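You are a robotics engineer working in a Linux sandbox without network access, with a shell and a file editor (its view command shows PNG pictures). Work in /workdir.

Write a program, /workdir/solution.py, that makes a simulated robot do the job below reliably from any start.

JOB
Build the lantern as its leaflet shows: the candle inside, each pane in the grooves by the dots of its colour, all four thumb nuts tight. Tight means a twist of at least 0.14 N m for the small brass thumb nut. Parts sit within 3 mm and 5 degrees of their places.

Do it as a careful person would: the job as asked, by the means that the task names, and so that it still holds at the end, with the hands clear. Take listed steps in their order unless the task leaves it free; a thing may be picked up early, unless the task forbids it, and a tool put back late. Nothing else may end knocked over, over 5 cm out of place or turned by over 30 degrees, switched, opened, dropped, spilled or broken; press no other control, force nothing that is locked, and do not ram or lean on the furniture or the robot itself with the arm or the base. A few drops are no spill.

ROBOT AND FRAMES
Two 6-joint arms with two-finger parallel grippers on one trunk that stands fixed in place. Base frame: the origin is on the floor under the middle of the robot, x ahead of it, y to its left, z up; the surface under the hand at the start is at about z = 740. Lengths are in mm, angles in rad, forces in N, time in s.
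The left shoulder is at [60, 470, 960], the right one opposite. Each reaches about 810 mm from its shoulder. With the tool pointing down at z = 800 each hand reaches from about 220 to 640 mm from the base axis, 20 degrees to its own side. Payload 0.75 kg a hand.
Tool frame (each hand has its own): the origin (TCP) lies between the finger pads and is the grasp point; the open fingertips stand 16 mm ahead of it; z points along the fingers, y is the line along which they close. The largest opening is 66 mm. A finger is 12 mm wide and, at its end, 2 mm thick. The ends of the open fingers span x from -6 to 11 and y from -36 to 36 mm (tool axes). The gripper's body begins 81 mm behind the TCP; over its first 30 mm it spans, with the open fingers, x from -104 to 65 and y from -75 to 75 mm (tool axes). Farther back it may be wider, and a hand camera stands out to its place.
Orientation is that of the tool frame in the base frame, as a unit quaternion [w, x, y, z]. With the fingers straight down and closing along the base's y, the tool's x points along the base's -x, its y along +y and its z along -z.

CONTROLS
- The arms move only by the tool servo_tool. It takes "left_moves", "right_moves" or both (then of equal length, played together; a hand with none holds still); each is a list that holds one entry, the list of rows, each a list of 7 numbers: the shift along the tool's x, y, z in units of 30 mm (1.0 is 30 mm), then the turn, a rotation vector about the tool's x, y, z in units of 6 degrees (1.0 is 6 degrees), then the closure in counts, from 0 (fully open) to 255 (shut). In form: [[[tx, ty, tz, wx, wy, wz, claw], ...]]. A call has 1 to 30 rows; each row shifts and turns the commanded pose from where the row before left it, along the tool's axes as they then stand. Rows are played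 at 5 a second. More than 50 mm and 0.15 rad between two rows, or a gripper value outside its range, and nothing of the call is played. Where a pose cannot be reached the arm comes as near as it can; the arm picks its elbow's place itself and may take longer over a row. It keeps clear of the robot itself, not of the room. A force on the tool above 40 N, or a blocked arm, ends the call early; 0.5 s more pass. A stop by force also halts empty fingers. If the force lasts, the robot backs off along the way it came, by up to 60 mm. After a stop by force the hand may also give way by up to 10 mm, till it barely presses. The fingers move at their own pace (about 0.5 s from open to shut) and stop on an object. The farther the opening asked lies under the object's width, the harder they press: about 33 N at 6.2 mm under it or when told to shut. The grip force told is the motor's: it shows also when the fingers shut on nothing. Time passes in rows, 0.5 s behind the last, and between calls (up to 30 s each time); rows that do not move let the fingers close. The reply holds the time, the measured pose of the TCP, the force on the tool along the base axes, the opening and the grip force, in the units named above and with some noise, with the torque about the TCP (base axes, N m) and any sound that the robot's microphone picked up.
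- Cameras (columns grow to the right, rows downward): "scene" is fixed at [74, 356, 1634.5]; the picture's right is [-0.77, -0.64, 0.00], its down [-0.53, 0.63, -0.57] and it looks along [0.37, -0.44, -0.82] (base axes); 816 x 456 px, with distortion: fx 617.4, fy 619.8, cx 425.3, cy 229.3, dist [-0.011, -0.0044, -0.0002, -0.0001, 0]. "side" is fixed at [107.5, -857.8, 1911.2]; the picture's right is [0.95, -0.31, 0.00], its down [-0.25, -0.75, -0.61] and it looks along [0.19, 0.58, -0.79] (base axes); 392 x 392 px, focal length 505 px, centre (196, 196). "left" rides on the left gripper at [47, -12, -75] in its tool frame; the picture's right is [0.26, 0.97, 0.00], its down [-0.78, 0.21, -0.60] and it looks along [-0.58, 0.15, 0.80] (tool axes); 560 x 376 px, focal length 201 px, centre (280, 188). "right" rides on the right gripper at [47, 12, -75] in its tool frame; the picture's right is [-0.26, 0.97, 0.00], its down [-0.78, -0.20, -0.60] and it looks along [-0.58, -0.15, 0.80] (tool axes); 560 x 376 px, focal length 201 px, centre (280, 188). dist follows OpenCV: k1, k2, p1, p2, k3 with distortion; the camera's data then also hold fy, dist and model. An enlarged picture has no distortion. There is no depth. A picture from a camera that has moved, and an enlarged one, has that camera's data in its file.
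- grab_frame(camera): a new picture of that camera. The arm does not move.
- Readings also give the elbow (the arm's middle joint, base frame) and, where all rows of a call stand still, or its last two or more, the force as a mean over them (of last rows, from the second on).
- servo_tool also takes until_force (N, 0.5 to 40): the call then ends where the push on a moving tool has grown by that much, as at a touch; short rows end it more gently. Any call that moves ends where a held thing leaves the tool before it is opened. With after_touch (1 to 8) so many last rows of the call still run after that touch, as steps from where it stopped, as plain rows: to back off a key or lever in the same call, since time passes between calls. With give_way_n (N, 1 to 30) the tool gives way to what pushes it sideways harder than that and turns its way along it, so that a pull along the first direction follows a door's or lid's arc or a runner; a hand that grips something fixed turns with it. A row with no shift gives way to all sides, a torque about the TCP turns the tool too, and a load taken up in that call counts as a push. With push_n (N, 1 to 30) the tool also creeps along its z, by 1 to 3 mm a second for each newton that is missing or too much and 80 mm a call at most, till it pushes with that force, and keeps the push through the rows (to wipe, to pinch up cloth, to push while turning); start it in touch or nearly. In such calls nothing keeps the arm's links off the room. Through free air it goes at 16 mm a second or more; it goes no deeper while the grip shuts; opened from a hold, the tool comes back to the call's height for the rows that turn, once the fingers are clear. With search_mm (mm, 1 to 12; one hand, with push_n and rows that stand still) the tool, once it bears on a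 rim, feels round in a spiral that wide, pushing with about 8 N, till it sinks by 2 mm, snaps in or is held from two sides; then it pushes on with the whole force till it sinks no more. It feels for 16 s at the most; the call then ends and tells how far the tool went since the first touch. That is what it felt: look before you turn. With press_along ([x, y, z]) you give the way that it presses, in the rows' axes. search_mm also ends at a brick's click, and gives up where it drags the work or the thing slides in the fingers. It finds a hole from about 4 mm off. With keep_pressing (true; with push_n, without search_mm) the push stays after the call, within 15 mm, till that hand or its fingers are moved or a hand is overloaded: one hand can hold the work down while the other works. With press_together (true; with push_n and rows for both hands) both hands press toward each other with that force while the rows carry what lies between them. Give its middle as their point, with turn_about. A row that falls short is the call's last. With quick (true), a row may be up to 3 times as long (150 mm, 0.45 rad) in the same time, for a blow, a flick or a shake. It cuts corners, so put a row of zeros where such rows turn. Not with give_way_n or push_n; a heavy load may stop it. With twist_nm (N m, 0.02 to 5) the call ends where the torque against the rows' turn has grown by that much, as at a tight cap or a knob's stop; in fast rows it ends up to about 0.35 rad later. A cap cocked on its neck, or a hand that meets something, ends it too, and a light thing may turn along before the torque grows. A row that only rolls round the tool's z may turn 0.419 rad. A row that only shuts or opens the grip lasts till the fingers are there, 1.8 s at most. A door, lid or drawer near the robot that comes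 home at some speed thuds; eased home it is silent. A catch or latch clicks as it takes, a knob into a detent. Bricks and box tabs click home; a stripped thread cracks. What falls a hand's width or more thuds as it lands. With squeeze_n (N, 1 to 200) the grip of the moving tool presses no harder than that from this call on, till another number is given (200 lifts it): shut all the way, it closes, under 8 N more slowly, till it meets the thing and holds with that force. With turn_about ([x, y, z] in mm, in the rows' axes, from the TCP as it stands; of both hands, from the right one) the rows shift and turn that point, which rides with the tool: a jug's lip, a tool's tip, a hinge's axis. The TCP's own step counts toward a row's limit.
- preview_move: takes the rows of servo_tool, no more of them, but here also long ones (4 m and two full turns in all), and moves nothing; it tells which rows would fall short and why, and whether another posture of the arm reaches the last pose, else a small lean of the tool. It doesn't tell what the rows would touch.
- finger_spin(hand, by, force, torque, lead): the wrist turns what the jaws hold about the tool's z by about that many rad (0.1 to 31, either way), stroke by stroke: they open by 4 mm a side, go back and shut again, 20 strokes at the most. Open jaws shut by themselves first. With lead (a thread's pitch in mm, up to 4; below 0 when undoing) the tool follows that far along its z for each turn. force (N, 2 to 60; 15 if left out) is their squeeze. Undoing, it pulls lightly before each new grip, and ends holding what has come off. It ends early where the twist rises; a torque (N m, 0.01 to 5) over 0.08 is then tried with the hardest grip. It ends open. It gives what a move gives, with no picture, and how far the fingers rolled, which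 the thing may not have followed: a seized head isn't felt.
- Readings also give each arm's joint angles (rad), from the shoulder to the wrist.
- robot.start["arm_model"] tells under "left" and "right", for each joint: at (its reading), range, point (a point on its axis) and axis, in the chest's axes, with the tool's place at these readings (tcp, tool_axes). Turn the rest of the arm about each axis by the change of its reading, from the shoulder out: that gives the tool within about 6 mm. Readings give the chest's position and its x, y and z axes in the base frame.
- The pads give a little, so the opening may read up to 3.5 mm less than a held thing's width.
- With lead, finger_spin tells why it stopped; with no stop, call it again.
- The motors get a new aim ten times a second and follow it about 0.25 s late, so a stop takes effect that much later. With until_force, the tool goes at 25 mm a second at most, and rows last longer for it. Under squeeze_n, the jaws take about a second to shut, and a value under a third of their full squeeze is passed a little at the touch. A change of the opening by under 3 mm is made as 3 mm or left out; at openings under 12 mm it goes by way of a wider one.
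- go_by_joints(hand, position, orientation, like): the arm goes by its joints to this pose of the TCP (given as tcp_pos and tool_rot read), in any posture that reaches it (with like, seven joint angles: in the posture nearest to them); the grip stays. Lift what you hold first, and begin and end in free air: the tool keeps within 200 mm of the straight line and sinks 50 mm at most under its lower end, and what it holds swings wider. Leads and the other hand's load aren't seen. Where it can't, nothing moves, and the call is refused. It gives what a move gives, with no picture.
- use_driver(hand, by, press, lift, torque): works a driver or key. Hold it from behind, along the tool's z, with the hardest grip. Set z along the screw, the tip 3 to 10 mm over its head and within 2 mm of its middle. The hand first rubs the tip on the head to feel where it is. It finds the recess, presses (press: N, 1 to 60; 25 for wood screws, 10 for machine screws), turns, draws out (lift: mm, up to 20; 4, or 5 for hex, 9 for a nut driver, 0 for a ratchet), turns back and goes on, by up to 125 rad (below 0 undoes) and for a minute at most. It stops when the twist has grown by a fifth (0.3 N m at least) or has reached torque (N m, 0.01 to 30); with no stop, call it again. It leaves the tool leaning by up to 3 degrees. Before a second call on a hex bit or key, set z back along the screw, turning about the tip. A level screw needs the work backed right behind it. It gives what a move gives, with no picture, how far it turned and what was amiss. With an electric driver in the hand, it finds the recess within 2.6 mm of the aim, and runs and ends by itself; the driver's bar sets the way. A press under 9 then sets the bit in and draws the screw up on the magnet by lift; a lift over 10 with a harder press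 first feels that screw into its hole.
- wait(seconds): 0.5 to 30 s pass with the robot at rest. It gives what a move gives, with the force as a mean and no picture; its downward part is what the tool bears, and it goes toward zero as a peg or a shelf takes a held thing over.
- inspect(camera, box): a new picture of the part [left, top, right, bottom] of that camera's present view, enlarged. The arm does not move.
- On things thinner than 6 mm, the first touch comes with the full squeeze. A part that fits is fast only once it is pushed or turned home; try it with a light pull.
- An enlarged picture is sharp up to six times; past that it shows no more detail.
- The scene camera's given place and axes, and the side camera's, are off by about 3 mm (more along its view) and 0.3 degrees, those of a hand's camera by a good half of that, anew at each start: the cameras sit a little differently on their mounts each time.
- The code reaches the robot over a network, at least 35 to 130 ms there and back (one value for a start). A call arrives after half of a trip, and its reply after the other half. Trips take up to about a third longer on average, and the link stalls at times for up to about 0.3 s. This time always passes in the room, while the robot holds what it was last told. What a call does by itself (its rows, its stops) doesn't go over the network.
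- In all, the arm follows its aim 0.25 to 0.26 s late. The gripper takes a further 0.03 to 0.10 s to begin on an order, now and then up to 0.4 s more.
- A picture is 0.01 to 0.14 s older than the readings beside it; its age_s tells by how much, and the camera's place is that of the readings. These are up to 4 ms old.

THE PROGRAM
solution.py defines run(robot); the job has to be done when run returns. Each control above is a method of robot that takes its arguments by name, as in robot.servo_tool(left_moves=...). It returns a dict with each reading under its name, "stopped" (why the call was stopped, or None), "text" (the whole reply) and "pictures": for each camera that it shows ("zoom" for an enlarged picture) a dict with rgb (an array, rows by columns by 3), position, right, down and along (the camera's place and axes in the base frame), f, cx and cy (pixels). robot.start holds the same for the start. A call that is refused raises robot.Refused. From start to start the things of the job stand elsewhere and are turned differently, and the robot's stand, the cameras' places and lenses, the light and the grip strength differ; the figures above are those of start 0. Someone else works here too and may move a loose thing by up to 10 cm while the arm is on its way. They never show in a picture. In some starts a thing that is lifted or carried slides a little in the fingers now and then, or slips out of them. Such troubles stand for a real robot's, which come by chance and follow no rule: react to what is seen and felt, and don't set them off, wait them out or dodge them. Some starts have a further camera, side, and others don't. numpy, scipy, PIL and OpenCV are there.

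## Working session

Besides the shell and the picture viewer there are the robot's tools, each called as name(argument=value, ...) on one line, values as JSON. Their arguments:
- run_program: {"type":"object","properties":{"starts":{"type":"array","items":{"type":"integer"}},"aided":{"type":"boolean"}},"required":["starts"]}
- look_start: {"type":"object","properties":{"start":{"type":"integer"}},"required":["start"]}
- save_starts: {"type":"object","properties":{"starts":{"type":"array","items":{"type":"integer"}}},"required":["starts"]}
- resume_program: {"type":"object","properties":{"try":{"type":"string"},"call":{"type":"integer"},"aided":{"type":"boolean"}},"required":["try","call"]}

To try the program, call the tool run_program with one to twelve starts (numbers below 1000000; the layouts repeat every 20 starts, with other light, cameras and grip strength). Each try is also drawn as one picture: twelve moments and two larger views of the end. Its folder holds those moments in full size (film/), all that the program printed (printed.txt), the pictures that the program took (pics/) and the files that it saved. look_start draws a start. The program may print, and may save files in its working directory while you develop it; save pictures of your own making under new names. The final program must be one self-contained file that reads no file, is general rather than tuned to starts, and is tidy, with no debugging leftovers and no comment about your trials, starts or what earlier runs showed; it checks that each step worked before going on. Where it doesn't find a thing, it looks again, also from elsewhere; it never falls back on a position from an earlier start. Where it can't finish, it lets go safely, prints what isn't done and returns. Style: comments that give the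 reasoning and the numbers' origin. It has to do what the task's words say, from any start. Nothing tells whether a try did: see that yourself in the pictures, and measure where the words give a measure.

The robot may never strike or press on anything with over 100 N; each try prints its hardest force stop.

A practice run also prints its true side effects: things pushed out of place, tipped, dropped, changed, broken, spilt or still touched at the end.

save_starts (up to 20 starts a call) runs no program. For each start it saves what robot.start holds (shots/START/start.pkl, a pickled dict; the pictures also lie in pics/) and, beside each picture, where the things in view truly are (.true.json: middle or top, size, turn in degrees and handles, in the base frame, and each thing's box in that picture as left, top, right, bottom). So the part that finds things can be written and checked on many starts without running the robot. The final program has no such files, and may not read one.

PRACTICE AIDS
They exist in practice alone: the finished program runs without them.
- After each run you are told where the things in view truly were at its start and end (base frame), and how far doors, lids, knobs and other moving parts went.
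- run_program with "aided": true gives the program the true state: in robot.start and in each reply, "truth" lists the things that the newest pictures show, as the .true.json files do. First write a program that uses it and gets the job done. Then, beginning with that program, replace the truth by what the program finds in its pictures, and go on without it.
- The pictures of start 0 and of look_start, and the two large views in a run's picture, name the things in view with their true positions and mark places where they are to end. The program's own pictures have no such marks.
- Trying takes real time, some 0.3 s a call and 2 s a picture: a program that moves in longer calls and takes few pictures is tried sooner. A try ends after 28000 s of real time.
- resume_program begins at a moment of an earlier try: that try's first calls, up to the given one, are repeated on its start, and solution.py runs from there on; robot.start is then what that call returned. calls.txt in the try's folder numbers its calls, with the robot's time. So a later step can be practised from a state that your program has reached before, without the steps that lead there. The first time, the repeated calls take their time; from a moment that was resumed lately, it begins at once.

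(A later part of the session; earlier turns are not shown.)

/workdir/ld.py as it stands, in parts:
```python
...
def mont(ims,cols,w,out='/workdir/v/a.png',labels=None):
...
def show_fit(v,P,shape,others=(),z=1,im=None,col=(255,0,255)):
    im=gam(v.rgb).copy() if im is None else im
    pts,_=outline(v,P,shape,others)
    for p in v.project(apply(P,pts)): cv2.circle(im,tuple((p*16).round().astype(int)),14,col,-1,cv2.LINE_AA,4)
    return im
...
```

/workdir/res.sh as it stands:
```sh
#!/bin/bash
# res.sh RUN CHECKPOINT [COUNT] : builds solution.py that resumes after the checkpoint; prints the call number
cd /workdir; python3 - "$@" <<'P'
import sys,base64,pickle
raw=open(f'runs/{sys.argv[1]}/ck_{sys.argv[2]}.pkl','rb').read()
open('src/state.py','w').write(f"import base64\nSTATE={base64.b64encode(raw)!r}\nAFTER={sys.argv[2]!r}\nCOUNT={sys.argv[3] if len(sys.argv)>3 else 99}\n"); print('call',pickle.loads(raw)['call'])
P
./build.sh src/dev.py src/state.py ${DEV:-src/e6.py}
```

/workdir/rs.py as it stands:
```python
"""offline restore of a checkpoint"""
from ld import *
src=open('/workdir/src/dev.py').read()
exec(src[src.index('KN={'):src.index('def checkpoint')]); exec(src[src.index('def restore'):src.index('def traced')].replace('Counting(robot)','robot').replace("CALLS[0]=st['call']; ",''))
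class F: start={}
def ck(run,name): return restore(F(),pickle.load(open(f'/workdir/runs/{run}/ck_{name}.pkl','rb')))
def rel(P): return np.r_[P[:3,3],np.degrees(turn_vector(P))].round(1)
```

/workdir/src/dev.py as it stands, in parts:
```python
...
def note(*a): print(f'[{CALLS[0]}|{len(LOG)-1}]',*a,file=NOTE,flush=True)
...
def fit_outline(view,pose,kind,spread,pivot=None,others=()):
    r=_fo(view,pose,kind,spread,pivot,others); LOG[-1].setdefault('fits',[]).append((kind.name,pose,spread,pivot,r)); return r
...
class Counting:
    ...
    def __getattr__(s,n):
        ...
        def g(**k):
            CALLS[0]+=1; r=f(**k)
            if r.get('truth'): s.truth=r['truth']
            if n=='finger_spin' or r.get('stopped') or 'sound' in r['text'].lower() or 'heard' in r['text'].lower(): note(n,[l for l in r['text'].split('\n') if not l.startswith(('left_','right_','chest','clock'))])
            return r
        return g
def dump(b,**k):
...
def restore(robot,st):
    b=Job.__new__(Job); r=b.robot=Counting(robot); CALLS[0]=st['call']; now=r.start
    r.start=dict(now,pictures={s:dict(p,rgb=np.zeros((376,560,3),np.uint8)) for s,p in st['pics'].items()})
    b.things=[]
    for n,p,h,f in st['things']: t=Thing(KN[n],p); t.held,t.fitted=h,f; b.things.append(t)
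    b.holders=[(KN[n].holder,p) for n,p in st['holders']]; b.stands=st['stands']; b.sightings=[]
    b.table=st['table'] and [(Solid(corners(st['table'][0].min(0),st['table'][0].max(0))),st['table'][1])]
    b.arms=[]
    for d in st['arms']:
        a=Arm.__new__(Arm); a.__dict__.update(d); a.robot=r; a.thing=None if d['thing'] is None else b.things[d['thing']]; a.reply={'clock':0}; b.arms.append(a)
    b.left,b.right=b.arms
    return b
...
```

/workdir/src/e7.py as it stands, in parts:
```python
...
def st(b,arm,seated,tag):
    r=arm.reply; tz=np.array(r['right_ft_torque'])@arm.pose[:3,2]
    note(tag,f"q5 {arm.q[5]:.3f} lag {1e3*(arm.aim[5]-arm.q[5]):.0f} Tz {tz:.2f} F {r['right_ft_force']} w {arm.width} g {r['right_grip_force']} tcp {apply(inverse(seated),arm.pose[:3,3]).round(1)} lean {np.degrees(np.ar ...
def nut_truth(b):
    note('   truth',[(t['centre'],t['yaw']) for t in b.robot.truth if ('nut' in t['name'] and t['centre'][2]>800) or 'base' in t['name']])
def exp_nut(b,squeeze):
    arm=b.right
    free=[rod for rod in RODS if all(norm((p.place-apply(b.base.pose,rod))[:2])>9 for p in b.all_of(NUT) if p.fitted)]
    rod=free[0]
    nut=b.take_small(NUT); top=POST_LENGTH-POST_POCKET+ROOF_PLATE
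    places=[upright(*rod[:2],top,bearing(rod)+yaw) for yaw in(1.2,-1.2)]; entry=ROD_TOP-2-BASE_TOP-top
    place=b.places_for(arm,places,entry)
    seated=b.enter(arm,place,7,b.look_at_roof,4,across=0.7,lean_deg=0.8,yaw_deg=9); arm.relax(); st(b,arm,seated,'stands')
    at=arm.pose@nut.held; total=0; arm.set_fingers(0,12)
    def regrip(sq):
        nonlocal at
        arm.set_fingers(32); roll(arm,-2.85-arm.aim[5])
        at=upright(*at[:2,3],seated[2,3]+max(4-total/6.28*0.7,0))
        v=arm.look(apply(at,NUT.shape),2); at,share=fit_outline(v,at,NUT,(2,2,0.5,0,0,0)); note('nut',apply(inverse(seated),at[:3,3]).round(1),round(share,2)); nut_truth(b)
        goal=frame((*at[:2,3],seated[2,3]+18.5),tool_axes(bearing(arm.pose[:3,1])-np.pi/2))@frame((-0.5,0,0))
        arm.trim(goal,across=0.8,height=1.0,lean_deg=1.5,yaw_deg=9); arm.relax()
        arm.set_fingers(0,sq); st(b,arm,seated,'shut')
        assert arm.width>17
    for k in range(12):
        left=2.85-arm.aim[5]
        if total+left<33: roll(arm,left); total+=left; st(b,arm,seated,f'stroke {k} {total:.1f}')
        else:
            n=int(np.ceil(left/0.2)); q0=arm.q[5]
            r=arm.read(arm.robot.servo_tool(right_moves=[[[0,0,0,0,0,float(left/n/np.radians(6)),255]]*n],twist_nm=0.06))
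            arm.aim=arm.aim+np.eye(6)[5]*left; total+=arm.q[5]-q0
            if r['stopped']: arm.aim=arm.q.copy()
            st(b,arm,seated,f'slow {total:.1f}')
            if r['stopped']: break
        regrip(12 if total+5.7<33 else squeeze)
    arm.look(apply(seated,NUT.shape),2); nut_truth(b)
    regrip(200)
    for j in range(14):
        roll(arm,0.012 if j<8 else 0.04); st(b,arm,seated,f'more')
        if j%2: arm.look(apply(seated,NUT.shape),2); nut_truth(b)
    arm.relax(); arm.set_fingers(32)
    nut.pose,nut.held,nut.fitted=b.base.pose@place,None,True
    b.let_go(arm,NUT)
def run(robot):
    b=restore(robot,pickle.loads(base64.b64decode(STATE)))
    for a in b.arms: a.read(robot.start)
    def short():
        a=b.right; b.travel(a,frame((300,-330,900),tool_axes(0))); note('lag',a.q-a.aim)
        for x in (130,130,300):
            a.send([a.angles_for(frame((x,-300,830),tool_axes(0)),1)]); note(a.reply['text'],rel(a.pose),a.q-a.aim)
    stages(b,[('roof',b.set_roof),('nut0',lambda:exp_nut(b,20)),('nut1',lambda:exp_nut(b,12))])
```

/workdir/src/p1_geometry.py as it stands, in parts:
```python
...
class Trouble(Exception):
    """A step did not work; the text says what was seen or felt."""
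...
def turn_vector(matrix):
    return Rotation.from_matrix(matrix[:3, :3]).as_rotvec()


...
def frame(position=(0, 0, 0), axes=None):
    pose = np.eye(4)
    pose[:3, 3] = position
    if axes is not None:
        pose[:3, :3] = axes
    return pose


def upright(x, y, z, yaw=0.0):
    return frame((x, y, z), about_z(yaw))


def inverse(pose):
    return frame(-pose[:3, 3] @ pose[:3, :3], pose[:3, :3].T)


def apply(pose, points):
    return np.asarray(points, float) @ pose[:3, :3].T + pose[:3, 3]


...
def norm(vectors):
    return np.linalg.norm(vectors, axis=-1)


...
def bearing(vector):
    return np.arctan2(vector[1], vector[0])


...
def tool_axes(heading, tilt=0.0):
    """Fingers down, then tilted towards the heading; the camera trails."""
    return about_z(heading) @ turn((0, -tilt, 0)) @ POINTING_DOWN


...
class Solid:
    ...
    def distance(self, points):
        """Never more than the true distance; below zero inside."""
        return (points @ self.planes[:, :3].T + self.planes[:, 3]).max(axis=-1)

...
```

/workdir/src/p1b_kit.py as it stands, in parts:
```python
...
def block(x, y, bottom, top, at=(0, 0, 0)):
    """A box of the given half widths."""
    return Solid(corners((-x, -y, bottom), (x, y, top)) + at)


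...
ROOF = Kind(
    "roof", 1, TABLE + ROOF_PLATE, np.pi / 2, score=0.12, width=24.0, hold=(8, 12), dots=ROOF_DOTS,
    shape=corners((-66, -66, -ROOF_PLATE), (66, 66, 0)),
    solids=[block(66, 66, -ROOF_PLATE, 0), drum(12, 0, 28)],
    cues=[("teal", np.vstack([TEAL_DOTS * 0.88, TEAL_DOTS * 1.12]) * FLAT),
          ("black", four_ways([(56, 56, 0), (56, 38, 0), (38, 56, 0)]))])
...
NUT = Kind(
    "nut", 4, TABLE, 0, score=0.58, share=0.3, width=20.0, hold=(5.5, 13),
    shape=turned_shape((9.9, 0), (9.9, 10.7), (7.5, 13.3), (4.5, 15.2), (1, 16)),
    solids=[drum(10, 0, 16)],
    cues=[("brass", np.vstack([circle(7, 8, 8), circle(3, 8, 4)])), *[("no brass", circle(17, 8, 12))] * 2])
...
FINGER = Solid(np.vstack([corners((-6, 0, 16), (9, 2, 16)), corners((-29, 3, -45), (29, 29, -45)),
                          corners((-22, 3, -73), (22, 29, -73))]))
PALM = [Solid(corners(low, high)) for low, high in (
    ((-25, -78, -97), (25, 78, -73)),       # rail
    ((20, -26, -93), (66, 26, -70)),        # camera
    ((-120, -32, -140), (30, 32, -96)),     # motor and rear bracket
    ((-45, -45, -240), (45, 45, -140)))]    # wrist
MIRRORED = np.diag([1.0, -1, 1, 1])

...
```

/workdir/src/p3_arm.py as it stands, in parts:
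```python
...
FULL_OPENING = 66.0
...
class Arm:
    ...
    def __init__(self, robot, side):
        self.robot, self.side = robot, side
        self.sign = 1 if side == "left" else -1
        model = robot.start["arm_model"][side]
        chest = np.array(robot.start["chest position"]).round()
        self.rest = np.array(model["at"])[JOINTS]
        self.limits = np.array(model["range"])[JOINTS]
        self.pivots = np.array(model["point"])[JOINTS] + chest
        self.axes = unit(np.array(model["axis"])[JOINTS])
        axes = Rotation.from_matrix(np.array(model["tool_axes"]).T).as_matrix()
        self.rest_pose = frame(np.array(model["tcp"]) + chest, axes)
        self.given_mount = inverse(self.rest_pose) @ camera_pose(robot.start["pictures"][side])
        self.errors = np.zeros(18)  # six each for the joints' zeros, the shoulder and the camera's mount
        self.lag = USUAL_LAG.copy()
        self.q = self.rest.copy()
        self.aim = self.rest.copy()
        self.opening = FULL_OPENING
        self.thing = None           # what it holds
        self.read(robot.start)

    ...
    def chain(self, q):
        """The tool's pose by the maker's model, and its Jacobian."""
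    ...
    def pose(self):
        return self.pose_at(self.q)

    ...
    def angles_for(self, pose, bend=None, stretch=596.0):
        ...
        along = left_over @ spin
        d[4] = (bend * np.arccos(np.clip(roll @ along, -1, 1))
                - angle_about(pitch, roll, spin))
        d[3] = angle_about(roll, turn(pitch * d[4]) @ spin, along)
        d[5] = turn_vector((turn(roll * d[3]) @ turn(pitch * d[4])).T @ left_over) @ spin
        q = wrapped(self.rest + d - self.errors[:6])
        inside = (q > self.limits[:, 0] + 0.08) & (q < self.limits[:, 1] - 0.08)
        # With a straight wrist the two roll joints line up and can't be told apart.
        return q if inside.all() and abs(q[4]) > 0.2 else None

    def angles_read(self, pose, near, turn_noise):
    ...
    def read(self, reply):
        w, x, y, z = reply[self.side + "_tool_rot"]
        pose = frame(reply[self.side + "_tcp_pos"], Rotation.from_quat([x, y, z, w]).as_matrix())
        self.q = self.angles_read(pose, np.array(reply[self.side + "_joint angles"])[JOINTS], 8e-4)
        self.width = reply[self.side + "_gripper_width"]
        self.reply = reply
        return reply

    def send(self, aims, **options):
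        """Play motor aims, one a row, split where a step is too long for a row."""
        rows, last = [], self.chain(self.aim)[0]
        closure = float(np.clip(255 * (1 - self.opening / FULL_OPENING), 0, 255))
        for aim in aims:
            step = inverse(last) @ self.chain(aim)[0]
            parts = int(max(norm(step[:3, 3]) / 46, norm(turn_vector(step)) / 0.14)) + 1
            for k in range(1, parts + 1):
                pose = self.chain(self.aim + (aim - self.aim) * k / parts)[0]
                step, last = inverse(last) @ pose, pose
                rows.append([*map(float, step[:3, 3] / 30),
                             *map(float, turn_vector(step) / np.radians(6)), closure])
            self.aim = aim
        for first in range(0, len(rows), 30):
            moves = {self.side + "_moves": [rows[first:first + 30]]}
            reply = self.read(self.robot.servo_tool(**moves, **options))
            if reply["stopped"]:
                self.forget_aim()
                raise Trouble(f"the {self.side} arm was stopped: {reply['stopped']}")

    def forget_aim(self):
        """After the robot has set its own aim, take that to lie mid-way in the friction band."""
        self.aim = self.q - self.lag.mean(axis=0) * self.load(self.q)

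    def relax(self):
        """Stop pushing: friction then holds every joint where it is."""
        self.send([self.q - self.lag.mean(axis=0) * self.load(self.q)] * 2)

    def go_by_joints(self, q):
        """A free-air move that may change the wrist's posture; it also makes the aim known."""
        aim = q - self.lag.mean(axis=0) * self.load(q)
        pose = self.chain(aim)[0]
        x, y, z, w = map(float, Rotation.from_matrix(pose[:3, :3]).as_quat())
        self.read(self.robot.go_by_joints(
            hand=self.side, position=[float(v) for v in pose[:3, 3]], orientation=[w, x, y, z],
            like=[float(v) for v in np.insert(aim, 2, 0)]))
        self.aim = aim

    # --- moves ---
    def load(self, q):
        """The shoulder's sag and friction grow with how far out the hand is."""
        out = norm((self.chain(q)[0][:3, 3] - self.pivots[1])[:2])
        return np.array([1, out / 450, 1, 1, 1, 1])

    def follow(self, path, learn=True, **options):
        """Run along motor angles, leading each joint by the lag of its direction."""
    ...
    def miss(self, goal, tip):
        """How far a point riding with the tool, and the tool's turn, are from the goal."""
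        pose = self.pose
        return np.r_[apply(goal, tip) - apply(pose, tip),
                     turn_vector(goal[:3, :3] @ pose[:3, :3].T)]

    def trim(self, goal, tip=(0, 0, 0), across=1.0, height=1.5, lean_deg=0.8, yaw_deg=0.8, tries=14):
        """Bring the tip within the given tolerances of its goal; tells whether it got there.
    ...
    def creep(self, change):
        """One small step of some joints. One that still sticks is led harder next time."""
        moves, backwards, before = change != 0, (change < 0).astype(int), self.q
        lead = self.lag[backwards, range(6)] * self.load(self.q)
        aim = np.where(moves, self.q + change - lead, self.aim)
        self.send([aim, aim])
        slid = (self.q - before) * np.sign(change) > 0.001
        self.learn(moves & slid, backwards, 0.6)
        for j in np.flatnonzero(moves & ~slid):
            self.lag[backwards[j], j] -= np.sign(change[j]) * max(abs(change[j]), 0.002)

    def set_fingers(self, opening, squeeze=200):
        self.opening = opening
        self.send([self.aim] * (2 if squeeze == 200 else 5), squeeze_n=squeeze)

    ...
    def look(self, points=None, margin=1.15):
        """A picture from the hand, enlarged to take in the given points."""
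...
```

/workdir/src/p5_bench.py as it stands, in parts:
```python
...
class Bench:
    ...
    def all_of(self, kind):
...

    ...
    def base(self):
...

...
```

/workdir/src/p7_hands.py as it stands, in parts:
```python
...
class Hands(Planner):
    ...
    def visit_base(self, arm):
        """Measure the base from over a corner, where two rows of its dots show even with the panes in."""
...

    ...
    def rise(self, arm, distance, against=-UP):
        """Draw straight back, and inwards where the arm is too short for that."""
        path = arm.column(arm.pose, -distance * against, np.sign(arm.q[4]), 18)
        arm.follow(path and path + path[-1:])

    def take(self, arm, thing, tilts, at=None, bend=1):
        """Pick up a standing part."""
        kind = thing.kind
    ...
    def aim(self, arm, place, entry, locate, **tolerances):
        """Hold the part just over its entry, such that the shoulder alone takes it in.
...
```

```bash
cd /workdir && awk '/checkpoint roof/{f=1} f' runs/022_start31/note.txt | cut -c1-230 | grep -v '^  ' | grep -v -E 'look_at_load|trim' | sed 's/(\[\([0-9.-]*\), \([0-9.-]*\), 812.0\]/(B \1 \2/'| head -90
```

```text
[273|4] == checkpoint roof clock 431.2
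[276|5] look_again nut [ 297.  -395.5] moved 0.6 [0.74]
[294|10] height_over 16.4 off [ 0.4 -1.7 16.4 -0.9  0.1  0. ] F [1.2, 1.6, 2.6]
[295|10] height_over 3.9 off [ 0.2  1.4  3.9  0.7  0.  -0.2] F [3.4, 3.8, 12.7]
[296|10] stands q5 -1.562 lag 1 Tz -0.05 F [4.4, 4.6, -1.1] w 18.8 g 32.8 tcp [ 0.5  1.1 23.8] lean 0.5
[298|10] stroke 0 4.4 q5 2.835 lag 15 Tz -0.04 F [-0.6, -0.9, -0.4] w 19.2 g 14.0 tcp [ 1.3  1.8 23.7] lean 0.7
[301|11] nut [1.8 1.9 3.9] 0.67
[301|11]    truth [(B 428.0 -164.0, 159.0), ([367.0, -191.0, 888.0], -5.0)]
[306|11] shut q5 -2.838 lag -1 Tz 0.02 F [-1.7, -2.2, -0.3] w 19.2 g 9.8 tcp [ 2.1  2.1 19.3] lean 0.2
[307|11] stroke 1 10.1 q5 2.836 lag 14 Tz -0.02 F [-1.1, -1.5, 0.1] w 19.2 g 10.3 tcp [ 2.5  3.  19. ] lean 0.3
[310|12] nut [3.3 2.8 3.1] 0.65
[310|12]    truth [(B 426.0 -164.0, 159.0), ([365.0, -191.0, 887.0], 30.0)]
[314|12] shut q5 -2.848 lag -0 Tz 0.01 F [1.4, 1.0, -0.4] w 19.2 g 9.9 tcp [ 3.3  3.6 18.9] lean 0.3
[315|12] stroke 2 15.8 q5 2.836 lag 14 Tz -0.01 F [-4.6, -2.5, -0.4] w 19.2 g 9.9 tcp [ 5.1  4.7 19. ] lean 0.7
[318|13] nut [6.1 4.2 2.7] 0.74
[318|13]    truth [(B 423.0 -164.0, 158.0), ([362.0, -190.0, 887.0], 65.0)]
[321|13] shut q5 -2.834 lag -1 Tz 0.02 F [-2.9, -1.9, 0.5] w 19.2 g 10.0 tcp [ 6.   4.9 18.7] lean 0.5
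[322|13] stroke 3 21.5 q5 2.833 lag 17 Tz -0.06 F [-1.2, 0.2, 0.2] w 19.2 g 9.1 tcp [ 7.2  5.3 18.7] lean 0.7
[325|14] nut [7.7 4.7 2.5] 0.66
[325|14]    truth [(B 422.0 -164.0, 157.0), ([360.0, -189.0, 886.0], 102.0)]
[329|14] shut q5 -2.837 lag -3 Tz 0.03 F [1.7, 0.6, -0.4] w 19.2 g 10.2 tcp [ 7.8  5.3 19.1] lean 0.5
[330|14] stroke 4 27.2 q5 2.837 lag 13 Tz -0.06 F [-1.0, -1.3, -0.5] w 19.2 g 9.7 tcp [ 7.6  5.6 18.9] lean 0.5
[333|15] nut [7.5 5.7 1. ] 0.67
[333|15]    truth [(B 421.0 -164.0, 157.0), ([360.0, -190.0, 885.0], 136.0)]
[337|15] shut q5 -2.839 lag -2 Tz 0.01 F [4.3, 4.1, 0.4] w 19.2 g 9.8 tcp [ 8.   7.3 18.1] lean 0.8
[338|15] stroke 5 32.9 q5 2.838 lag 12 Tz 0.01 F [-4.9, -2.3, -0.8] w 19.2 g 10.2 tcp [ 9.5  8.3 18.4] lean 1.0
[341|16] nut [10.6  7.4  0.6] 0.72
[341|16]    truth [(B 418.0 -164.0, 157.0), ([356.0, -189.0, 885.0], 173.0)]
[345|16] shut q5 -2.831 lag -2 Tz 0.02 F [-2.1, -1.6, 0.7] w 18.8 g 19.7 tcp [10.8  7.8 19. ] lean 0.9
[346|16] servo_tool ["right joints allow a turn about the tool's z of: [0.873, -5.061]", 'stopped in row 26 (right hand): the torque grew by the amount asked; the commanded pose is now the measured one']
[346|16] slow 37.8 q5 2.067 lag 0 Tz 0.12 F [-3.6, -2.1, -0.8] w 18.8 g 19.5 tcp [10.9  8.3 18.9] lean 1.0
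[347|17]    truth [(B 417.0 -165.0, 156.0), ([355.0, -189.0, 884.0], -111.0)]
[350|18] nut [11.2  7.8 -0.1] 0.71
[350|18]    truth [(B 417.0 -165.0, 156.0), ([355.0, -189.0, 884.0], -111.0)]
[353|18] shut q5 -2.870 lag 12 Tz 0.02 F [5.1, 5.5, -0.5] w 18.4 g 33.1 tcp [11.   7.7 19.6] lean 0.9
[354|18] more q5 -2.870 lag 24 Tz -0.02 F [-0.3, 1.4, -1.5] w 18.4 g 33.1 tcp [10.9  7.6 19.7] lean 0.9
[355|18] more q5 -2.859 lag 25 Tz -0.13 F [0.3, 2.0, -0.3] w 18.4 g 32.9 tcp [10.9  7.6 19.8] lean 0.9
[356|19]    truth [(B 417.0 -165.0, 156.0), ([356.0, -189.0, 884.0], -111.0)]
[357|19] more q5 -2.856 lag 33 Tz -0.16 F [3.7, 4.4, -1.1] w 18.4 g 32.7 tcp [10.9  7.6 19.9] lean 0.9
[358|19] more q5 -2.841 lag 31 Tz -0.12 F [4.1, 6.0, -1.7] w 18.4 g 33.3 tcp [10.8  7.6 19.9] lean 0.8
[359|20]    truth [(B 417.0 -165.0, 157.0), ([356.0, -189.0, 884.0], -112.0)]
[360|20] more q5 -2.828 lag 30 Tz -0.15 F [4.4, 5.8, -1.6] w 18.4 g 32.5 tcp [10.7  7.7 19.9] lean 0.9
[361|20] more q5 -2.814 lag 28 Tz -0.16 F [0.8, 1.8, -1.4] w 18.4 g 32.6 tcp [10.6  7.7 19.9] lean 0.9
[362|21]    truth [(B 417.0 -165.0, 157.0), ([356.0, -189.0, 884.0], -113.0)]
[363|21] more q5 -2.802 lag 28 Tz -0.14 F [0.8, 2.2, -0.8] w 18.4 g 32.5 tcp [10.6  7.7 20. ] lean 0.9
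[364|21] more q5 -2.787 lag 25 Tz -0.13 F [0.5, 2.3, -0.4] w 18.4 g 32.6 tcp [10.6  7.5 20.1] lean 0.8
[365|22]    truth [(B 418.0 -165.0, 157.0), ([356.0, -189.0, 884.0], -115.0)]
[366|22] more q5 -2.750 lag 27 Tz -0.12 F [5.1, 5.0, -0.3] w 18.4 g 33.5 tcp [10.6  7.9 20.2] lean 0.8
[367|22] more q5 -2.711 lag 29 Tz -0.15 F [3.9, 5.3, 0.8] w 18.4 g 33.7 tcp [10.6  7.9 20.2] lean 0.8
[368|23]    truth [(B 418.0 -165.0, 156.0), ([356.0, -189.0, 884.0], -116.0)]
[369|23] more q5 -2.675 lag 33 Tz -0.15 F [1.4, 2.3, -0.4] w 18.4 g 33.0 tcp [10.6  7.9 20.3] lean 0.8
[370|23] more q5 -2.633 lag 31 Tz -0.20 F [2.0, 2.1, -0.3] w 18.4 g 32.8 tcp [10.6  7.8 20.4] lean 0.8
[371|24]    truth [(B 418.0 -165.0, 156.0), ([356.0, -189.0, 885.0], -119.0)]
[372|24] more q5 -2.592 lag 30 Tz -0.19 F [1.7, 2.1, -0.8] w 18.4 g 32.5 tcp [10.7  7.8 20.5] lean 0.8
[373|24] more q5 -2.552 lag 30 Tz -0.20 F [5.4, 5.2, 0.1] w 18.4 g 33.2 tcp [10.7  7.8 20.6] lean 0.7
[374|25]    truth [(B 418.0 -165.0, 156.0), ([356.0, -189.0, 885.0], -122.0)]
[378|25] nut0 -> None
[378|25] == checkpoint nut0 clock 580.2
[378|25] plan_ferry nut [ 315. -186.] right -0.4 [ 300. -412.]
[381|26] look_again nut [ 315.  -185.4] moved 0.5 [0.69]
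Traceback (most recent call last):
<run_path>.Trouble: the fingers shut to 0 mm on the nut
```

```bash
cd /workdir && python3 - <<'E'
p='src/p1b_kit.py'; s=open(p).read()
s=s.replace('''MIRRORED = np.diag''','''HAND_POINTS = np.vstack([solid.points for solid in PALM] + [FINGER.points + (0, 26, 0), FINGER.points - (0, 55, 0)])
# The plate that the arms stand on, and their feet, as preview_move reports them.
TRUNK = [block(180, 650, 700, 836), block(167, 110, 836, 900, (0, 470, 0)), block(167, 110, 836, 900, (0, -470, 0))]
MIRRORED = np.diag''')
open(p,'w').write(s)
p='src/p3_arm.py'; s=open(p).read()
s=s.replace('''        return q if inside.all() and abs(q[4]) > 0.2 else None
''','''        return q if inside.all() and abs(q[4]) > 0.2 and not self.meets_trunk(q, pose) else None

    def meets_trunk(self, q, pose):
        """Whether the hand would touch the robot's own stand: truly, or as the uncalibrated robot reckons."""
        if pose[0, 3] > 450 or pose[2, 3] > 1000:
            return False
        points = np.vstack([apply(pose, HAND_POINTS), apply(self.chain(q)[0], HAND_POINTS)])
        points = points[points[:, 0] < 190]
        return len(points) > 0 and min(solid.distance(points).min() for solid in TRUNK) < 3
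''')
old=s[s.index("        for first in range(0, len(rows), 30):"):s.index("    def relax(self):")]
new='''        for first in range(0, len(rows), 30):
            if stop := self.play(rows[first:first + 30], **options):
                raise Trouble(f"the {self.side} arm's move ended early: {stop}")

    def play(self, rows, **options):
        """Play rows with the present opening; tells why they were stopped, if they were."""
        closure = 255 * (1 - self.opening / FULL_OPENING)
        moves = [[float(value) for value in (*row[:3] / 30, *row[3:] / np.radians(6), closure)] for row in rows]
        stop = self.read(self.robot.servo_tool(**{self.side + "_moves": [moves]}, **options))["stopped"]
        if stop:    # the robot then aims at about where the tool is
            self.aim, self.aim_known = self.q.copy(), False
        return stop

    def roll(self, angle, row=0.4, **options):
        """Turn the last joint alone, in rows of the given length; tells why it was stopped, if it was."""
        count = int(np.ceil(abs(angle) / row))
        self.aim = self.aim + np.eye(6)[5] * angle
        return self.play([np.eye(6)[5] * angle / count] * count, **options)

'''
s=s.replace(old,new)
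s=s.replace('''        closure = float(np.clip(255 * (1 - self.opening / FULL_OPENING), 0, 255))
''','')
s=s.replace('''                rows.append([*map(float, step[:3, 3] / 30),
                             *map(float, turn_vector(step) / np.radians(6)), closure])
''','''                rows.append(np.r_[step[:3, 3], turn_vector(step)])
''')
s=s.replace('''norm(step[:3, 3]) / 46, norm(turn_vector(step)) / 0.14)''','''norm(step[:3, 3]) / 44, norm(turn_vector(step)) / 0.137)''')
s=s.replace('''        self.aim = self.rest.copy()
''','''        self.aim, self.aim_known = self.rest.copy(), False
''')
s=s.replace('''            like=[float(v) for v in np.insert(aim, 2, 0)]))
        self.aim = aim
''','''            like=[float(v) for v in np.insert(aim, 2, 0)]))
        self.aim, self.aim_known = (self.q.copy(), False) if self.reply["stopped"] else (aim, True)
''')
s=s.replace('''            self.lag[backwards[j], j] -= np.sign(change[j]) * max(abs(change[j]), 0.002)
''','''            self.lag[backwards[j], j] -= np.sign(change[j]) * np.clip(abs(change[j]), 0.002, 0.006)
''')
open(p,'w').write(s)
p='src/p7_hands.py'; s=open(p).read()
s=s.replace('''        arm.follow(path and path + path[-1:])
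''','''        arm.follow(path and path + path[-1:])
        if not arm.aim_known:
            arm.go_by_joints(arm.q)
''')
open(p,'w').write(s)
p='src/dev.py'; s=open(p).read()
s=s.replace("a.reply={'clock':0};","a.reply={'clock':0}; a.aim_known=d.get('aim_known',True);")
s=s.replace("""            if n=='finger_spin' or r.get('stopped') or 'sound' in r['text'].lower() or 'heard' in r['text'].lower(): note(n,[l for l in r['text'].split('\\n') if not l.startswith(('left_','right_','chest','clock'))])
""","""            odd=[l for l in r['text'].split('\\n') if not l.startswith(('left_','right_','chest','clock','right joints allow','left joints allow'))]
            if odd and n not in('inspect','grab_frame'): note('!!',n,odd)
""")
open(p,'w').write(s)
p='src/e7.py'; s=open(p).read()
a=s.index("    at=arm.pose@nut.held"); z=s.index("    nut.pose,nut.held")
s=s[:a]+'''    at=arm.pose@nut.held; total=0
    def regrip():
        nonlocal at
        arm.set_fingers(32); arm.roll(-2.85-arm.aim[5])
        at=upright(*at[:2,3],seated[2,3]+max(4-total/6.28*0.7,0))
        v=arm.look(apply(at,NUT.shape),2); at,share=fit_outline(v,at,NUT,(2,2,0.5,0,0,0)); note('nut',apply(inverse(seated),at[:3,3]).round(1),round(share,2)); nut_truth(b)
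        goal=frame((*at[:2,3],seated[2,3]+18.5),tool_axes(bearing(arm.pose[:3,1])-np.pi/2))
        m=arm.miss(goal,np.zeros(3))
        if norm(m[:2])>1.5 or abs(m[2])>1.6:
            arm.trim(goal,across=0.8,height=1.0,lean_deg=1.5,yaw_deg=9); arm.relax()
        arm.set_fingers(0); st(b,arm,seated,'shut')
        assert arm.width>17
    for k in range(12):
        q0=arm.q[5]; stop=arm.roll(2.85-arm.aim[5],squeeze,twist_nm=0.08); total+=arm.q[5]-q0
        st(b,arm,seated,f'stroke {k} {total:.1f}')
        regrip()
        if stop and total>30: break
    for i in range(3 if squeeze>.35 else 1):
        for j in range(4):
            arm.roll(0.12); st(b,arm,seated,f'more'); arm.look(apply(seated,NUT.shape),2); nut_truth(b)
        regrip()
    note([t for t in b.robot.truth if 'nut' in t['name'] and t['centre'][2]>800][:1])
    arm.set_fingers(32)
'''+s[z:]
s=s.replace("exp_nut(b,20))","exp_nut(b,0.4))").replace("exp_nut(b,12))","exp_nut(b,0.3))").replace("rod=free[0]\n","rod=free[0]\n    if b.all_of(ROOF)[0].fitted: b.visit_base(arm); b.all_of(ROOF)[0].pose=b.base.pose@upright(0,0,114)\n")
open(p,'w').write(s)
E
grep -n "forget_aim" src/*.py; DEV=src/e7.py ./res.sh 012_start31 post3
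```

```text
src/p8_job.py:145:        arm.forget_aim()
call 251
```

resume_program(try="012_start31", call=251, aided=true)

```text
start 31: the program ran to its end; ended at 633 s after 195 calls; force stops 0; side effects: none; picture: runs/023_start31/film.png
truly, at the start (base frame, mm): weighted lantern base middle [444.0, -164.0, 812.0], turned 170.0 degrees; grooved post middle [485.0, -372.0, 800.0], turned -87.0 degrees; grooved post middle [488.0, -424.0, 800.0], turned -87.0 degrees; grooved post middle [491.0, -476.0, 800.0], turned -87.0 degrees; grooved post middle [494.0, -528.0, 800.0], turned -87.0 degrees; red pane middle [435.0, 121.0, 798.0], turned 16.0 degrees; yellow pane middle [422.0, 169.0, 798.0], turned 16.0 degrees; blue pane middle [462.0, 25.0, 798.0], turned 16.0 degrees; green pane middle [448.0, 73.0, 798.0], turned 16.0 degrees; battery candle middle [314.0, -27.0, 761.0], turned 140.0 degrees; lantern roof middle [332.0, -504.0, 759.0], turned -85.0 degrees; small brass thumb nut middle [316.0, -188.0, 748.0], turned -57.0 degrees; small brass thumb nut middle [297.0, -398.0, 748.0], turned 132.0 degrees; small brass thumb nut middle [372.0, -271.0, 748.0], turned -33.0 degrees; small brass thumb nut middle [484.0, -287.0, 748.0], turned 120.0 degrees; pane holder middle [442.0, 97.0, 753.0], turned -74.0 degrees
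truly, at the end (base frame, mm): weighted lantern base middle [420.0, -165.0, 812.0], turned 158.0 degrees; grooved post middle [447.0, -226.0, 812.0], turned -22.0 degrees; grooved post middle [481.0, -138.0, 812.0], turned -111.0 degrees; grooved post middle [394.0, -104.0, 812.0], turned -111.0 degrees; grooved post middle [359.0, -191.0, 812.0], turned -22.0 degrees; red pane middle [435.0, 121.0, 798.0], turned 16.0 degrees; yellow pane middle [422.0, 169.0, 798.0], turned 16.0 degrees; blue pane middle [462.0, 25.0, 798.0], turned 16.0 degrees; green pane middle [448.0, 73.0, 798.0], turned 16.0 degrees; battery candle middle [421.0, -165.0, 779.0], turned 149.0 degrees; lantern roof middle [420.0, -165.0, 885.0], turned -22.0 degrees; small brass thumb nut middle [316.0, -188.0, 748.0], turned -57.0 degrees; small brass thumb nut middle [359.0, -191.0, 884.0], turned 173.0 degrees; small brass thumb nut middle [372.0, -271.0, 748.0], turned -33.0 degrees; small brass thumb nut middle [484.0, -287.0, 748.0], turned 120.0 degrees; large brass thumb nut middle [280.0, 405.0, 749.0], turned 90.0 degrees
nut1 Trouble("the base's dots don't show")
```

```bash
cd /workdir && awk '/checkpoint roof/{f=1} f' runs/023_start31/note.txt | cut -c1-260 | grep -v '^  ' | grep -v -E 'look_at_load' | sed 's/(\[\([0-9.-]*\), \([0-9.-]*\), 812.0\]/(B \1 \2/; s/ F \[[^]]*\]//; s/\.0\([],)]\)/\1/g'| head -120
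```

```text
[281|4] == checkpoint roof clock 439.9
[283|5] look_at_base [ 427.8 -160.9  761.5   -0.3   -0.   160.1] [62]
[286|6] look_again nut [ 297.2 -395.5] moved 0.8 [0.76]
[288|6] trim [ 1.  -0.4 -2.2  0.   0.1 -0.1] -> [ 0.9 -0.4 -0.5  0.1  0.3  0.4] 1 True
[298|9] trim [ 3.7  2.7 -0.5  1.5 -1.5  0.1] -> [-0.3  0.1 -0.7 -0.1  0.3  0.4] 3 True
[302|11] trim [-0.8 -0.9 -0.3 -0.1  0.2  0.5] -> [-0.  -0.5 -0.3 -0.2  0.3  0. ] 2 True
[302|11] height_over 16.2 off [ 0.3 -2.  16.2 -1.6  0.2 -0. ]
[303|11] height_over 6.9 off [ 0.1 -1.6  6.9 -0.5  0.2  0. ]
[310|13] trim [ 1.7 -0.3 -4.2  1.  -1.  -0.1] -> [ 0.2 -0.1  0.1  0.2  0.   0.6] 4 True
[313|15] trim [-0.4 -0.9 -0.1  0.2 -0.   0.5] -> [-0.1  0.7 -0.9  0.1  0.1  0.4] 1 True
[313|15] height_over 16.8 off [-0.5 -1.2 16.8 -1.2  0.3 -0.4]
[314|15] height_over 5.8 off [ 0.   2.2  5.8  0.4  0.  -0.6]
[319|17] trim [ 2.5  3.2 -1.8  1.2 -1.3  0.2] -> [ 0.1 -0.6 -0.3  0.1  0.  -0.7] 2 True
[325|19] trim [-0.6 -1.6 -0.7  0.1 -0.  -0.7] -> [ 0.5  0.4 -0.6  0.2 -0.1 -0. ] 4 True
[325|19] height_over 16.6 off [ 0.1 -1.  16.6 -1.   0.1  0.1]
[326|19] height_over 7.1 off [-0.8 -0.9  7.1 -0.2  0.1 -0.2]
[333|21] trim [-0.3  2.1 -4.9  0.7 -0.8  0.2] -> [ 0.4 -0.2 -0.4 -0.1  0.2  0.3] 4 True
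[335|23] trim [ 0.1 -0.6 -0.5 -0.1  0.1  0.3] -> [ 0.1 -0.6 -0.5 -0.1  0.1  0.3] 0 True
[335|23] height_over 16.5 off [ 0.4 -2.  16.5 -1.3  0.1 -0.3]
[336|23] height_over 4.0 off [ 1.3  1.2  4.   0.3  0.1 -0.2]
[337|23] stands q5 -1.568 lag 1 Tz -0.00 w 18.8 g 33.1 tcp [ 0.1  1.  26. ] lean 0.5
[338|23] stroke 0 4.4 q5 2.837 lag 13 Tz 0.04 w 18.8 g 33.1 tcp [ 0.3  0.9 26. ] lean 0.5
[341|24] nut [0.3 1.6 4.3] 0.73
[341|24]    truth [(B 429.0 -164, 160), ([368, -192, 888], -5)]
[343|24] trim [-0.7 -1.1 -8.2 -0.1 -0.5 -0. ] -> [-0.   0.1 -0.7 -0.8  0.1 -0.1] 2 True
[345|24] shut q5 -2.847 lag 1 Tz 0.02 w 18.4 g 33.0 tcp [ 0.3  1.8 19.3] lean 0.8
[346|24] stroke 1 10.1 q5 2.838 lag 12 Tz -0.05 w 18.4 g 33.1 tcp [-0.1  2.  19.2] lean 0.7
[349|25] nut [0.4 2.1 3.1] 0.69
[349|25]    truth [(B 429.0 -164, 160), ([368, -192, 888], 29)]
[351|25] trim [-0.3 -1.6 -0.9 -0.9  0.1  0. ] -> [ 0.5 -0.1 -0.2 -0.5  0.3 -0.6] 2 True
[353|25] shut q5 -2.843 lag 1 Tz -0.03 w 18.4 g 32.9 tcp [ 0.8  2.7 18.9] lean 0.6
[354|25] stroke 2 15.8 q5 2.837 lag 13 Tz -0.02 w 18.4 g 33.1 tcp [ 1.3  2.9 18.6] lean 0.4
[357|26] nut [2.7 2.6 3. ] 0.66
[357|26]    truth [(B 427.0 -164, 159), ([366, -191, 887], 63)]
[358|26] shut q5 -2.840 lag -10 Tz 0.10 w 18.4 g 32.9 tcp [ 2.   2.  19.4] lean 0.6
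[359|26] stroke 3 21.5 q5 2.842 lag 8 Tz -0.04 w 18.4 g 33.0 tcp [ 1.9  2.3 19.4] lean 0.6
[362|27] nut [2.7 3.4 2.2] 0.71
[362|27]    truth [(B 426.0 -164, 160), ([365, -192, 886], 98)]
[365|27] trim [-2.2 -0.6 -1.3 -0.6  0.3  0. ] -> [-0.2  0.4  0.1 -0.5  0.2 -0.2] 3 True
[367|27] shut q5 -2.847 lag 2 Tz 0.02 w 18.8 g 32.7 tcp [ 2.5  3.3 18.6] lean 0.6
[368|27] stroke 4 27.1 q5 2.840 lag 10 Tz -0.03 w 18.8 g 32.8 tcp [ 2.7  3.5 18.5] lean 0.5
[371|28] nut [3.3 3.9 1.1] 0.78
[371|28]    truth [(B 425.0 -164, 160), ([365, -192, 885], 132)]
[377|28] trim [-0.7 -1.4 -0.9 -0.5  0.2  0. ] -> [-0.3  0.3 -0.4 -0.6  0.2  0. ] 6 True
[379|28] shut q5 -2.845 lag -1 Tz -0.01 w 18.4 g 33.0 tcp [ 3.4  4.3 18.9] lean 0.6
[380|28] stroke 5 32.8 q5 2.838 lag 12 Tz -0.07 w 18.4 g 32.8 tcp [ 2.7  4.3 18.8] lean 0.5
[383|29] nut [3.9 4.5 0.4] 0.66
[383|29]    truth [(B 424.0 -164, 160), ([364, -192, 885], 166)]
[384|29] shut q5 -2.838 lag -12 Tz 0.02 w 18.4 g 32.9 tcp [ 3.2  4.4 19.4] lean 0.5
[385|29] stroke 6 38.5 q5 2.840 lag 10 Tz -0.04 w 18.4 g 33.1 tcp [ 3.6  4.3 19.2] lean 0.6
[388|30] nut [ 4.   4.8 -0.1] 0.64
[388|30]    truth [(B 424.0 -164, 160), ([363, -192, 884], -160)]
[389|30] shut q5 -2.843 lag -7 Tz 0.07 w 18.4 g 32.9 tcp [ 3.6  4.4 19.8] lean 0.5
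[390|30] !! servo_tool ['stopped in row 3 (right hand): the torque grew by the amount asked; the commanded pose is now the measured one']
[390|30] stroke 7 38.8 q5 -2.533 lag 0 Tz 0.04 w 18.4 g 32.6 tcp [ 3.5  4.4 19.8] lean 0.6
[393|31] nut [ 4.2  4.8 -0.1] 0.7
[393|31]    truth [(B 424.0 -164, 160), ([363, -192, 884], -168)]
[394|31] shut q5 -2.871 lag 21 Tz -0.02 w 18.8 g 32.8 tcp [ 3.7  4.  20. ] lean 0.6
[395|31] more q5 -2.766 lag 36 Tz -0.14 w 18.8 g 32.8 tcp [ 3.6  4.  20.1] lean 0.6
[396|32]    truth [(B 423.0 -164, 160), ([363, -192, 884], -174)]
[397|32] more q5 -2.649 lag 39 Tz -0.24 w 18.8 g 33.3 tcp [ 3.4  4.2 20.1] lean 0.6
[398|33]    truth [(B 423.0 -164, 160), ([363, -192, 884], 180)]
[399|33] more q5 -2.529 lag 39 Tz -0.22 w 18.4 g 33.1 tcp [ 3.2  3.9 20. ] lean 0.5
[400|34]    truth [(B 423.0 -164, 160), ([363, -192, 884], 177)]
[401|34] more q5 -2.407 lag 37 Tz -0.20 w 18.4 g 32.6 tcp [ 2.9  3.9 20. ] lean 0.6
[402|35]    truth [(B 423.0 -164, 160), ([363, -192, 884], 176)]
[405|36] nut [ 4.1  5.1 -0. ] 0.68
[405|36]    truth [(B 423.0 -164, 160), ([363, -192, 884], 176)]
[408|36] trim [-1.7 -0.4 -1.6 -0.4  0.2  0. ] -> [ 0.5  0.4  0.3 -0.4 -0.  -0.8] 3 True
[410|36] shut q5 -2.887 lag 17 Tz -0.02 w 18.4 g 33.1 tcp [ 4.1  5.4 18.8] lean 0.4
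[411|36] more q5 -2.793 lag 42 Tz -0.21 w 18.4 g 33.1 tcp [ 5.   4.7 18.9] lean 0.6
[412|37]    truth [(B 423.0 -163, 160), ([363, -191, 884], 176)]
[413|37] more q5 -2.670 lag 40 Tz -0.16 w 18.8 g 33.7 tcp [ 5.   4.7 19. ] lean 0.6
[414|38]    truth [(B 423.0 -163, 160), ([363, -191, 884], 176)]
[415|38] more q5 -2.549 lag 39 Tz -0.21 w 18.8 g 33.3 tcp [ 5.1  4.7 19.1] lean 0.6
[416|39]    truth [(B 423.0 -163, 160), ([363, -191, 884], 175)]
[417|39] more q5 -2.425 lag 34 Tz -0.11 w 18.4 g 32.6 tcp [ 5.1  4.6 19.4] lean 0.6
[418|40]    truth [(B 423.0 -163, 160), ([363, -191, 884], 175)]
[421|41] nut [ 5.1  4.2 -0.1] 0.72
[421|41]    truth [(B 423.0 -163, 159), ([363, -191, 884], 175)]
[422|41] shut q5 -2.865 lag 15 Tz -0.02 w 18.4 g 32.7 tcp [ 4.7  4.4 20.2] lean 0.8
[423|41] more q5 -2.769 lag 39 Tz -0.21 w 18.4 g 32.6 tcp [ 4.5  4.4 20.2] lean 0.7
[424|42]    truth [(B 423.0 -164, 160), ([362, -192, 884], 175)]
[425|42] more q5 -2.641 lag 31 Tz -0.17 w 18.8 g 33.0 tcp [ 4.4  4.3 20.3] lean 0.8
[426|43]    truth [(B 422.0 -164, 159), ([361, -192, 884], 175)]
[427|43] more q5 -2.533 lag 43 Tz -0.33 w 18.4 g 33.2 tcp [ 4.9  4.3 20.3] lean 0.8
[428|44]    truth [(B 421.0 -165, 159), ([360, -191, 884], 173)]
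[429|44] more q5 -2.394 lag 24 Tz -0.03 w 18.0 g 33.2 tcp [ 4.5  4.3 20.4] lean 0.7
[430|45]    truth [(B 420.0 -165, 158), ([359, -191, 884], 173)]
[433|46] nut [ 7.3  7.9 -0.2] 0.69
[433|46]    truth [(B 420.0 -165, 158), ([359, -191, 884], 173)]
[438|46] trim [-4.2 -1.  -2.6 -0.5  0.2  0. ] -> [-0.5 -0.5 -0.1 -0.5  0.1 -0.4] 5 True
[440|46] shut q5 -2.875 lag 15 Tz 0.05 w 18.4 g 32.7 tcp [ 7.4  7.5 18.9] lean 0.5
[440|46] [{'name': 'small brass thumb nut', 'centre': [359, -191, 884], 'size': [20, 20, 16], 'yaw': 173, 'tilt': 0, 'foot_top_z': [876, 892]}]
[444|46] nut0 -> None
[444|46] == checkpoint nut0 clock 627.0
Traceback (most recent call last):
<run_path>.Trouble: the base's dots don't show
```

```bash
cd /workdir && awk '/checkpoint roof/{f=1} f' runs/023_start31/note.txt | grep look_at_load | cut -c1-150; cat > t1.py <<'E'
from rs import *
D=load('023_start31'); L=D['log']; n=len(L)
ids=[7,9,11,13,15,17,19,23]
mont([show_fit(L[i]['v'],L[i]['fits'][-1][-1][0],NUT) for i in ids],4,320,labels=ids)
for i in range(8,24,2):
    r=L[i]['dots'][-1][-1]; print(i,rel(r[0]),len(r[1]))
E
python3 t1.py
```

```text
[291|7] look_at_load nut at [-1.2  0.1 14.4] foot [-1.2  0.1 19.9] lean [-0.4 -0.1] w 18.8 [0.91]
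[295|9] look_at_load nut at [-0.7  0.2 15.9] foot [-0.7  0.2 21.4] lean [-0.4 -0.1] w 18.8 [0.83]
[300|11] look_at_load nut at [-1.1  0.1 16.4] foot [-1.   0.1 21.9] lean [-0.4 -0.1] w 18.8 [0.83]
[306|13] look_at_load nut at [-1.   0.2 16.3] foot [-1.   0.2 21.8] lean [-0.4 -0.1] w 18.8 [0.86]
[312|15] look_at_load nut at [-1.   0.1 16.4] foot [-1.   0.1 21.9] lean [-0.4 -0.1] w 18.8 [0.88]
[317|17] look_at_load nut at [-1.   0.1 16.4] foot [-1.   0.1 21.9] lean [-0.4 -0.1] w 18.8 [0.87]
[321|19] look_at_load nut at [-1.1  0.1 16.5] foot [-1.1  0.1 22. ] lean [-0.4 -0.1] w 18.8 [0.83]
[329|21] look_at_load nut at [-1.   0.1 16.3] foot [-0.9  0.1 21.8] lean [-0.4 -0.1] w 18.8 [0.81]
[335|23] look_at_load nut at [-1.1  0.1 16.4] foot [-1.   0.1 21.9] lean [-0.4 -0.1] w 18.8 [0.86]
8 [ 429.  -160.8  875.9    0.2   -0.1  160.1] 19
10 [ 428.9 -160.9  876.1    0.1   -0.1  160.1] 19
12 [ 428.8 -160.7  876.     0.2   -0.1  160.1] 19
14 [ 428.8 -160.7  876.1    0.1   -0.2  160.1] 18
16 [ 429.  -160.6  876.3    0.1   -0.2  160.1] 19
18 [ 428.7 -160.7  876.1    0.2   -0.1  160.1] 19
20 [ 429.  -161.1  876.     0.1   -0.1  160. ] 19
22 [ 428.8 -160.7  875.9    0.1   -0.1  160.1] 18
```

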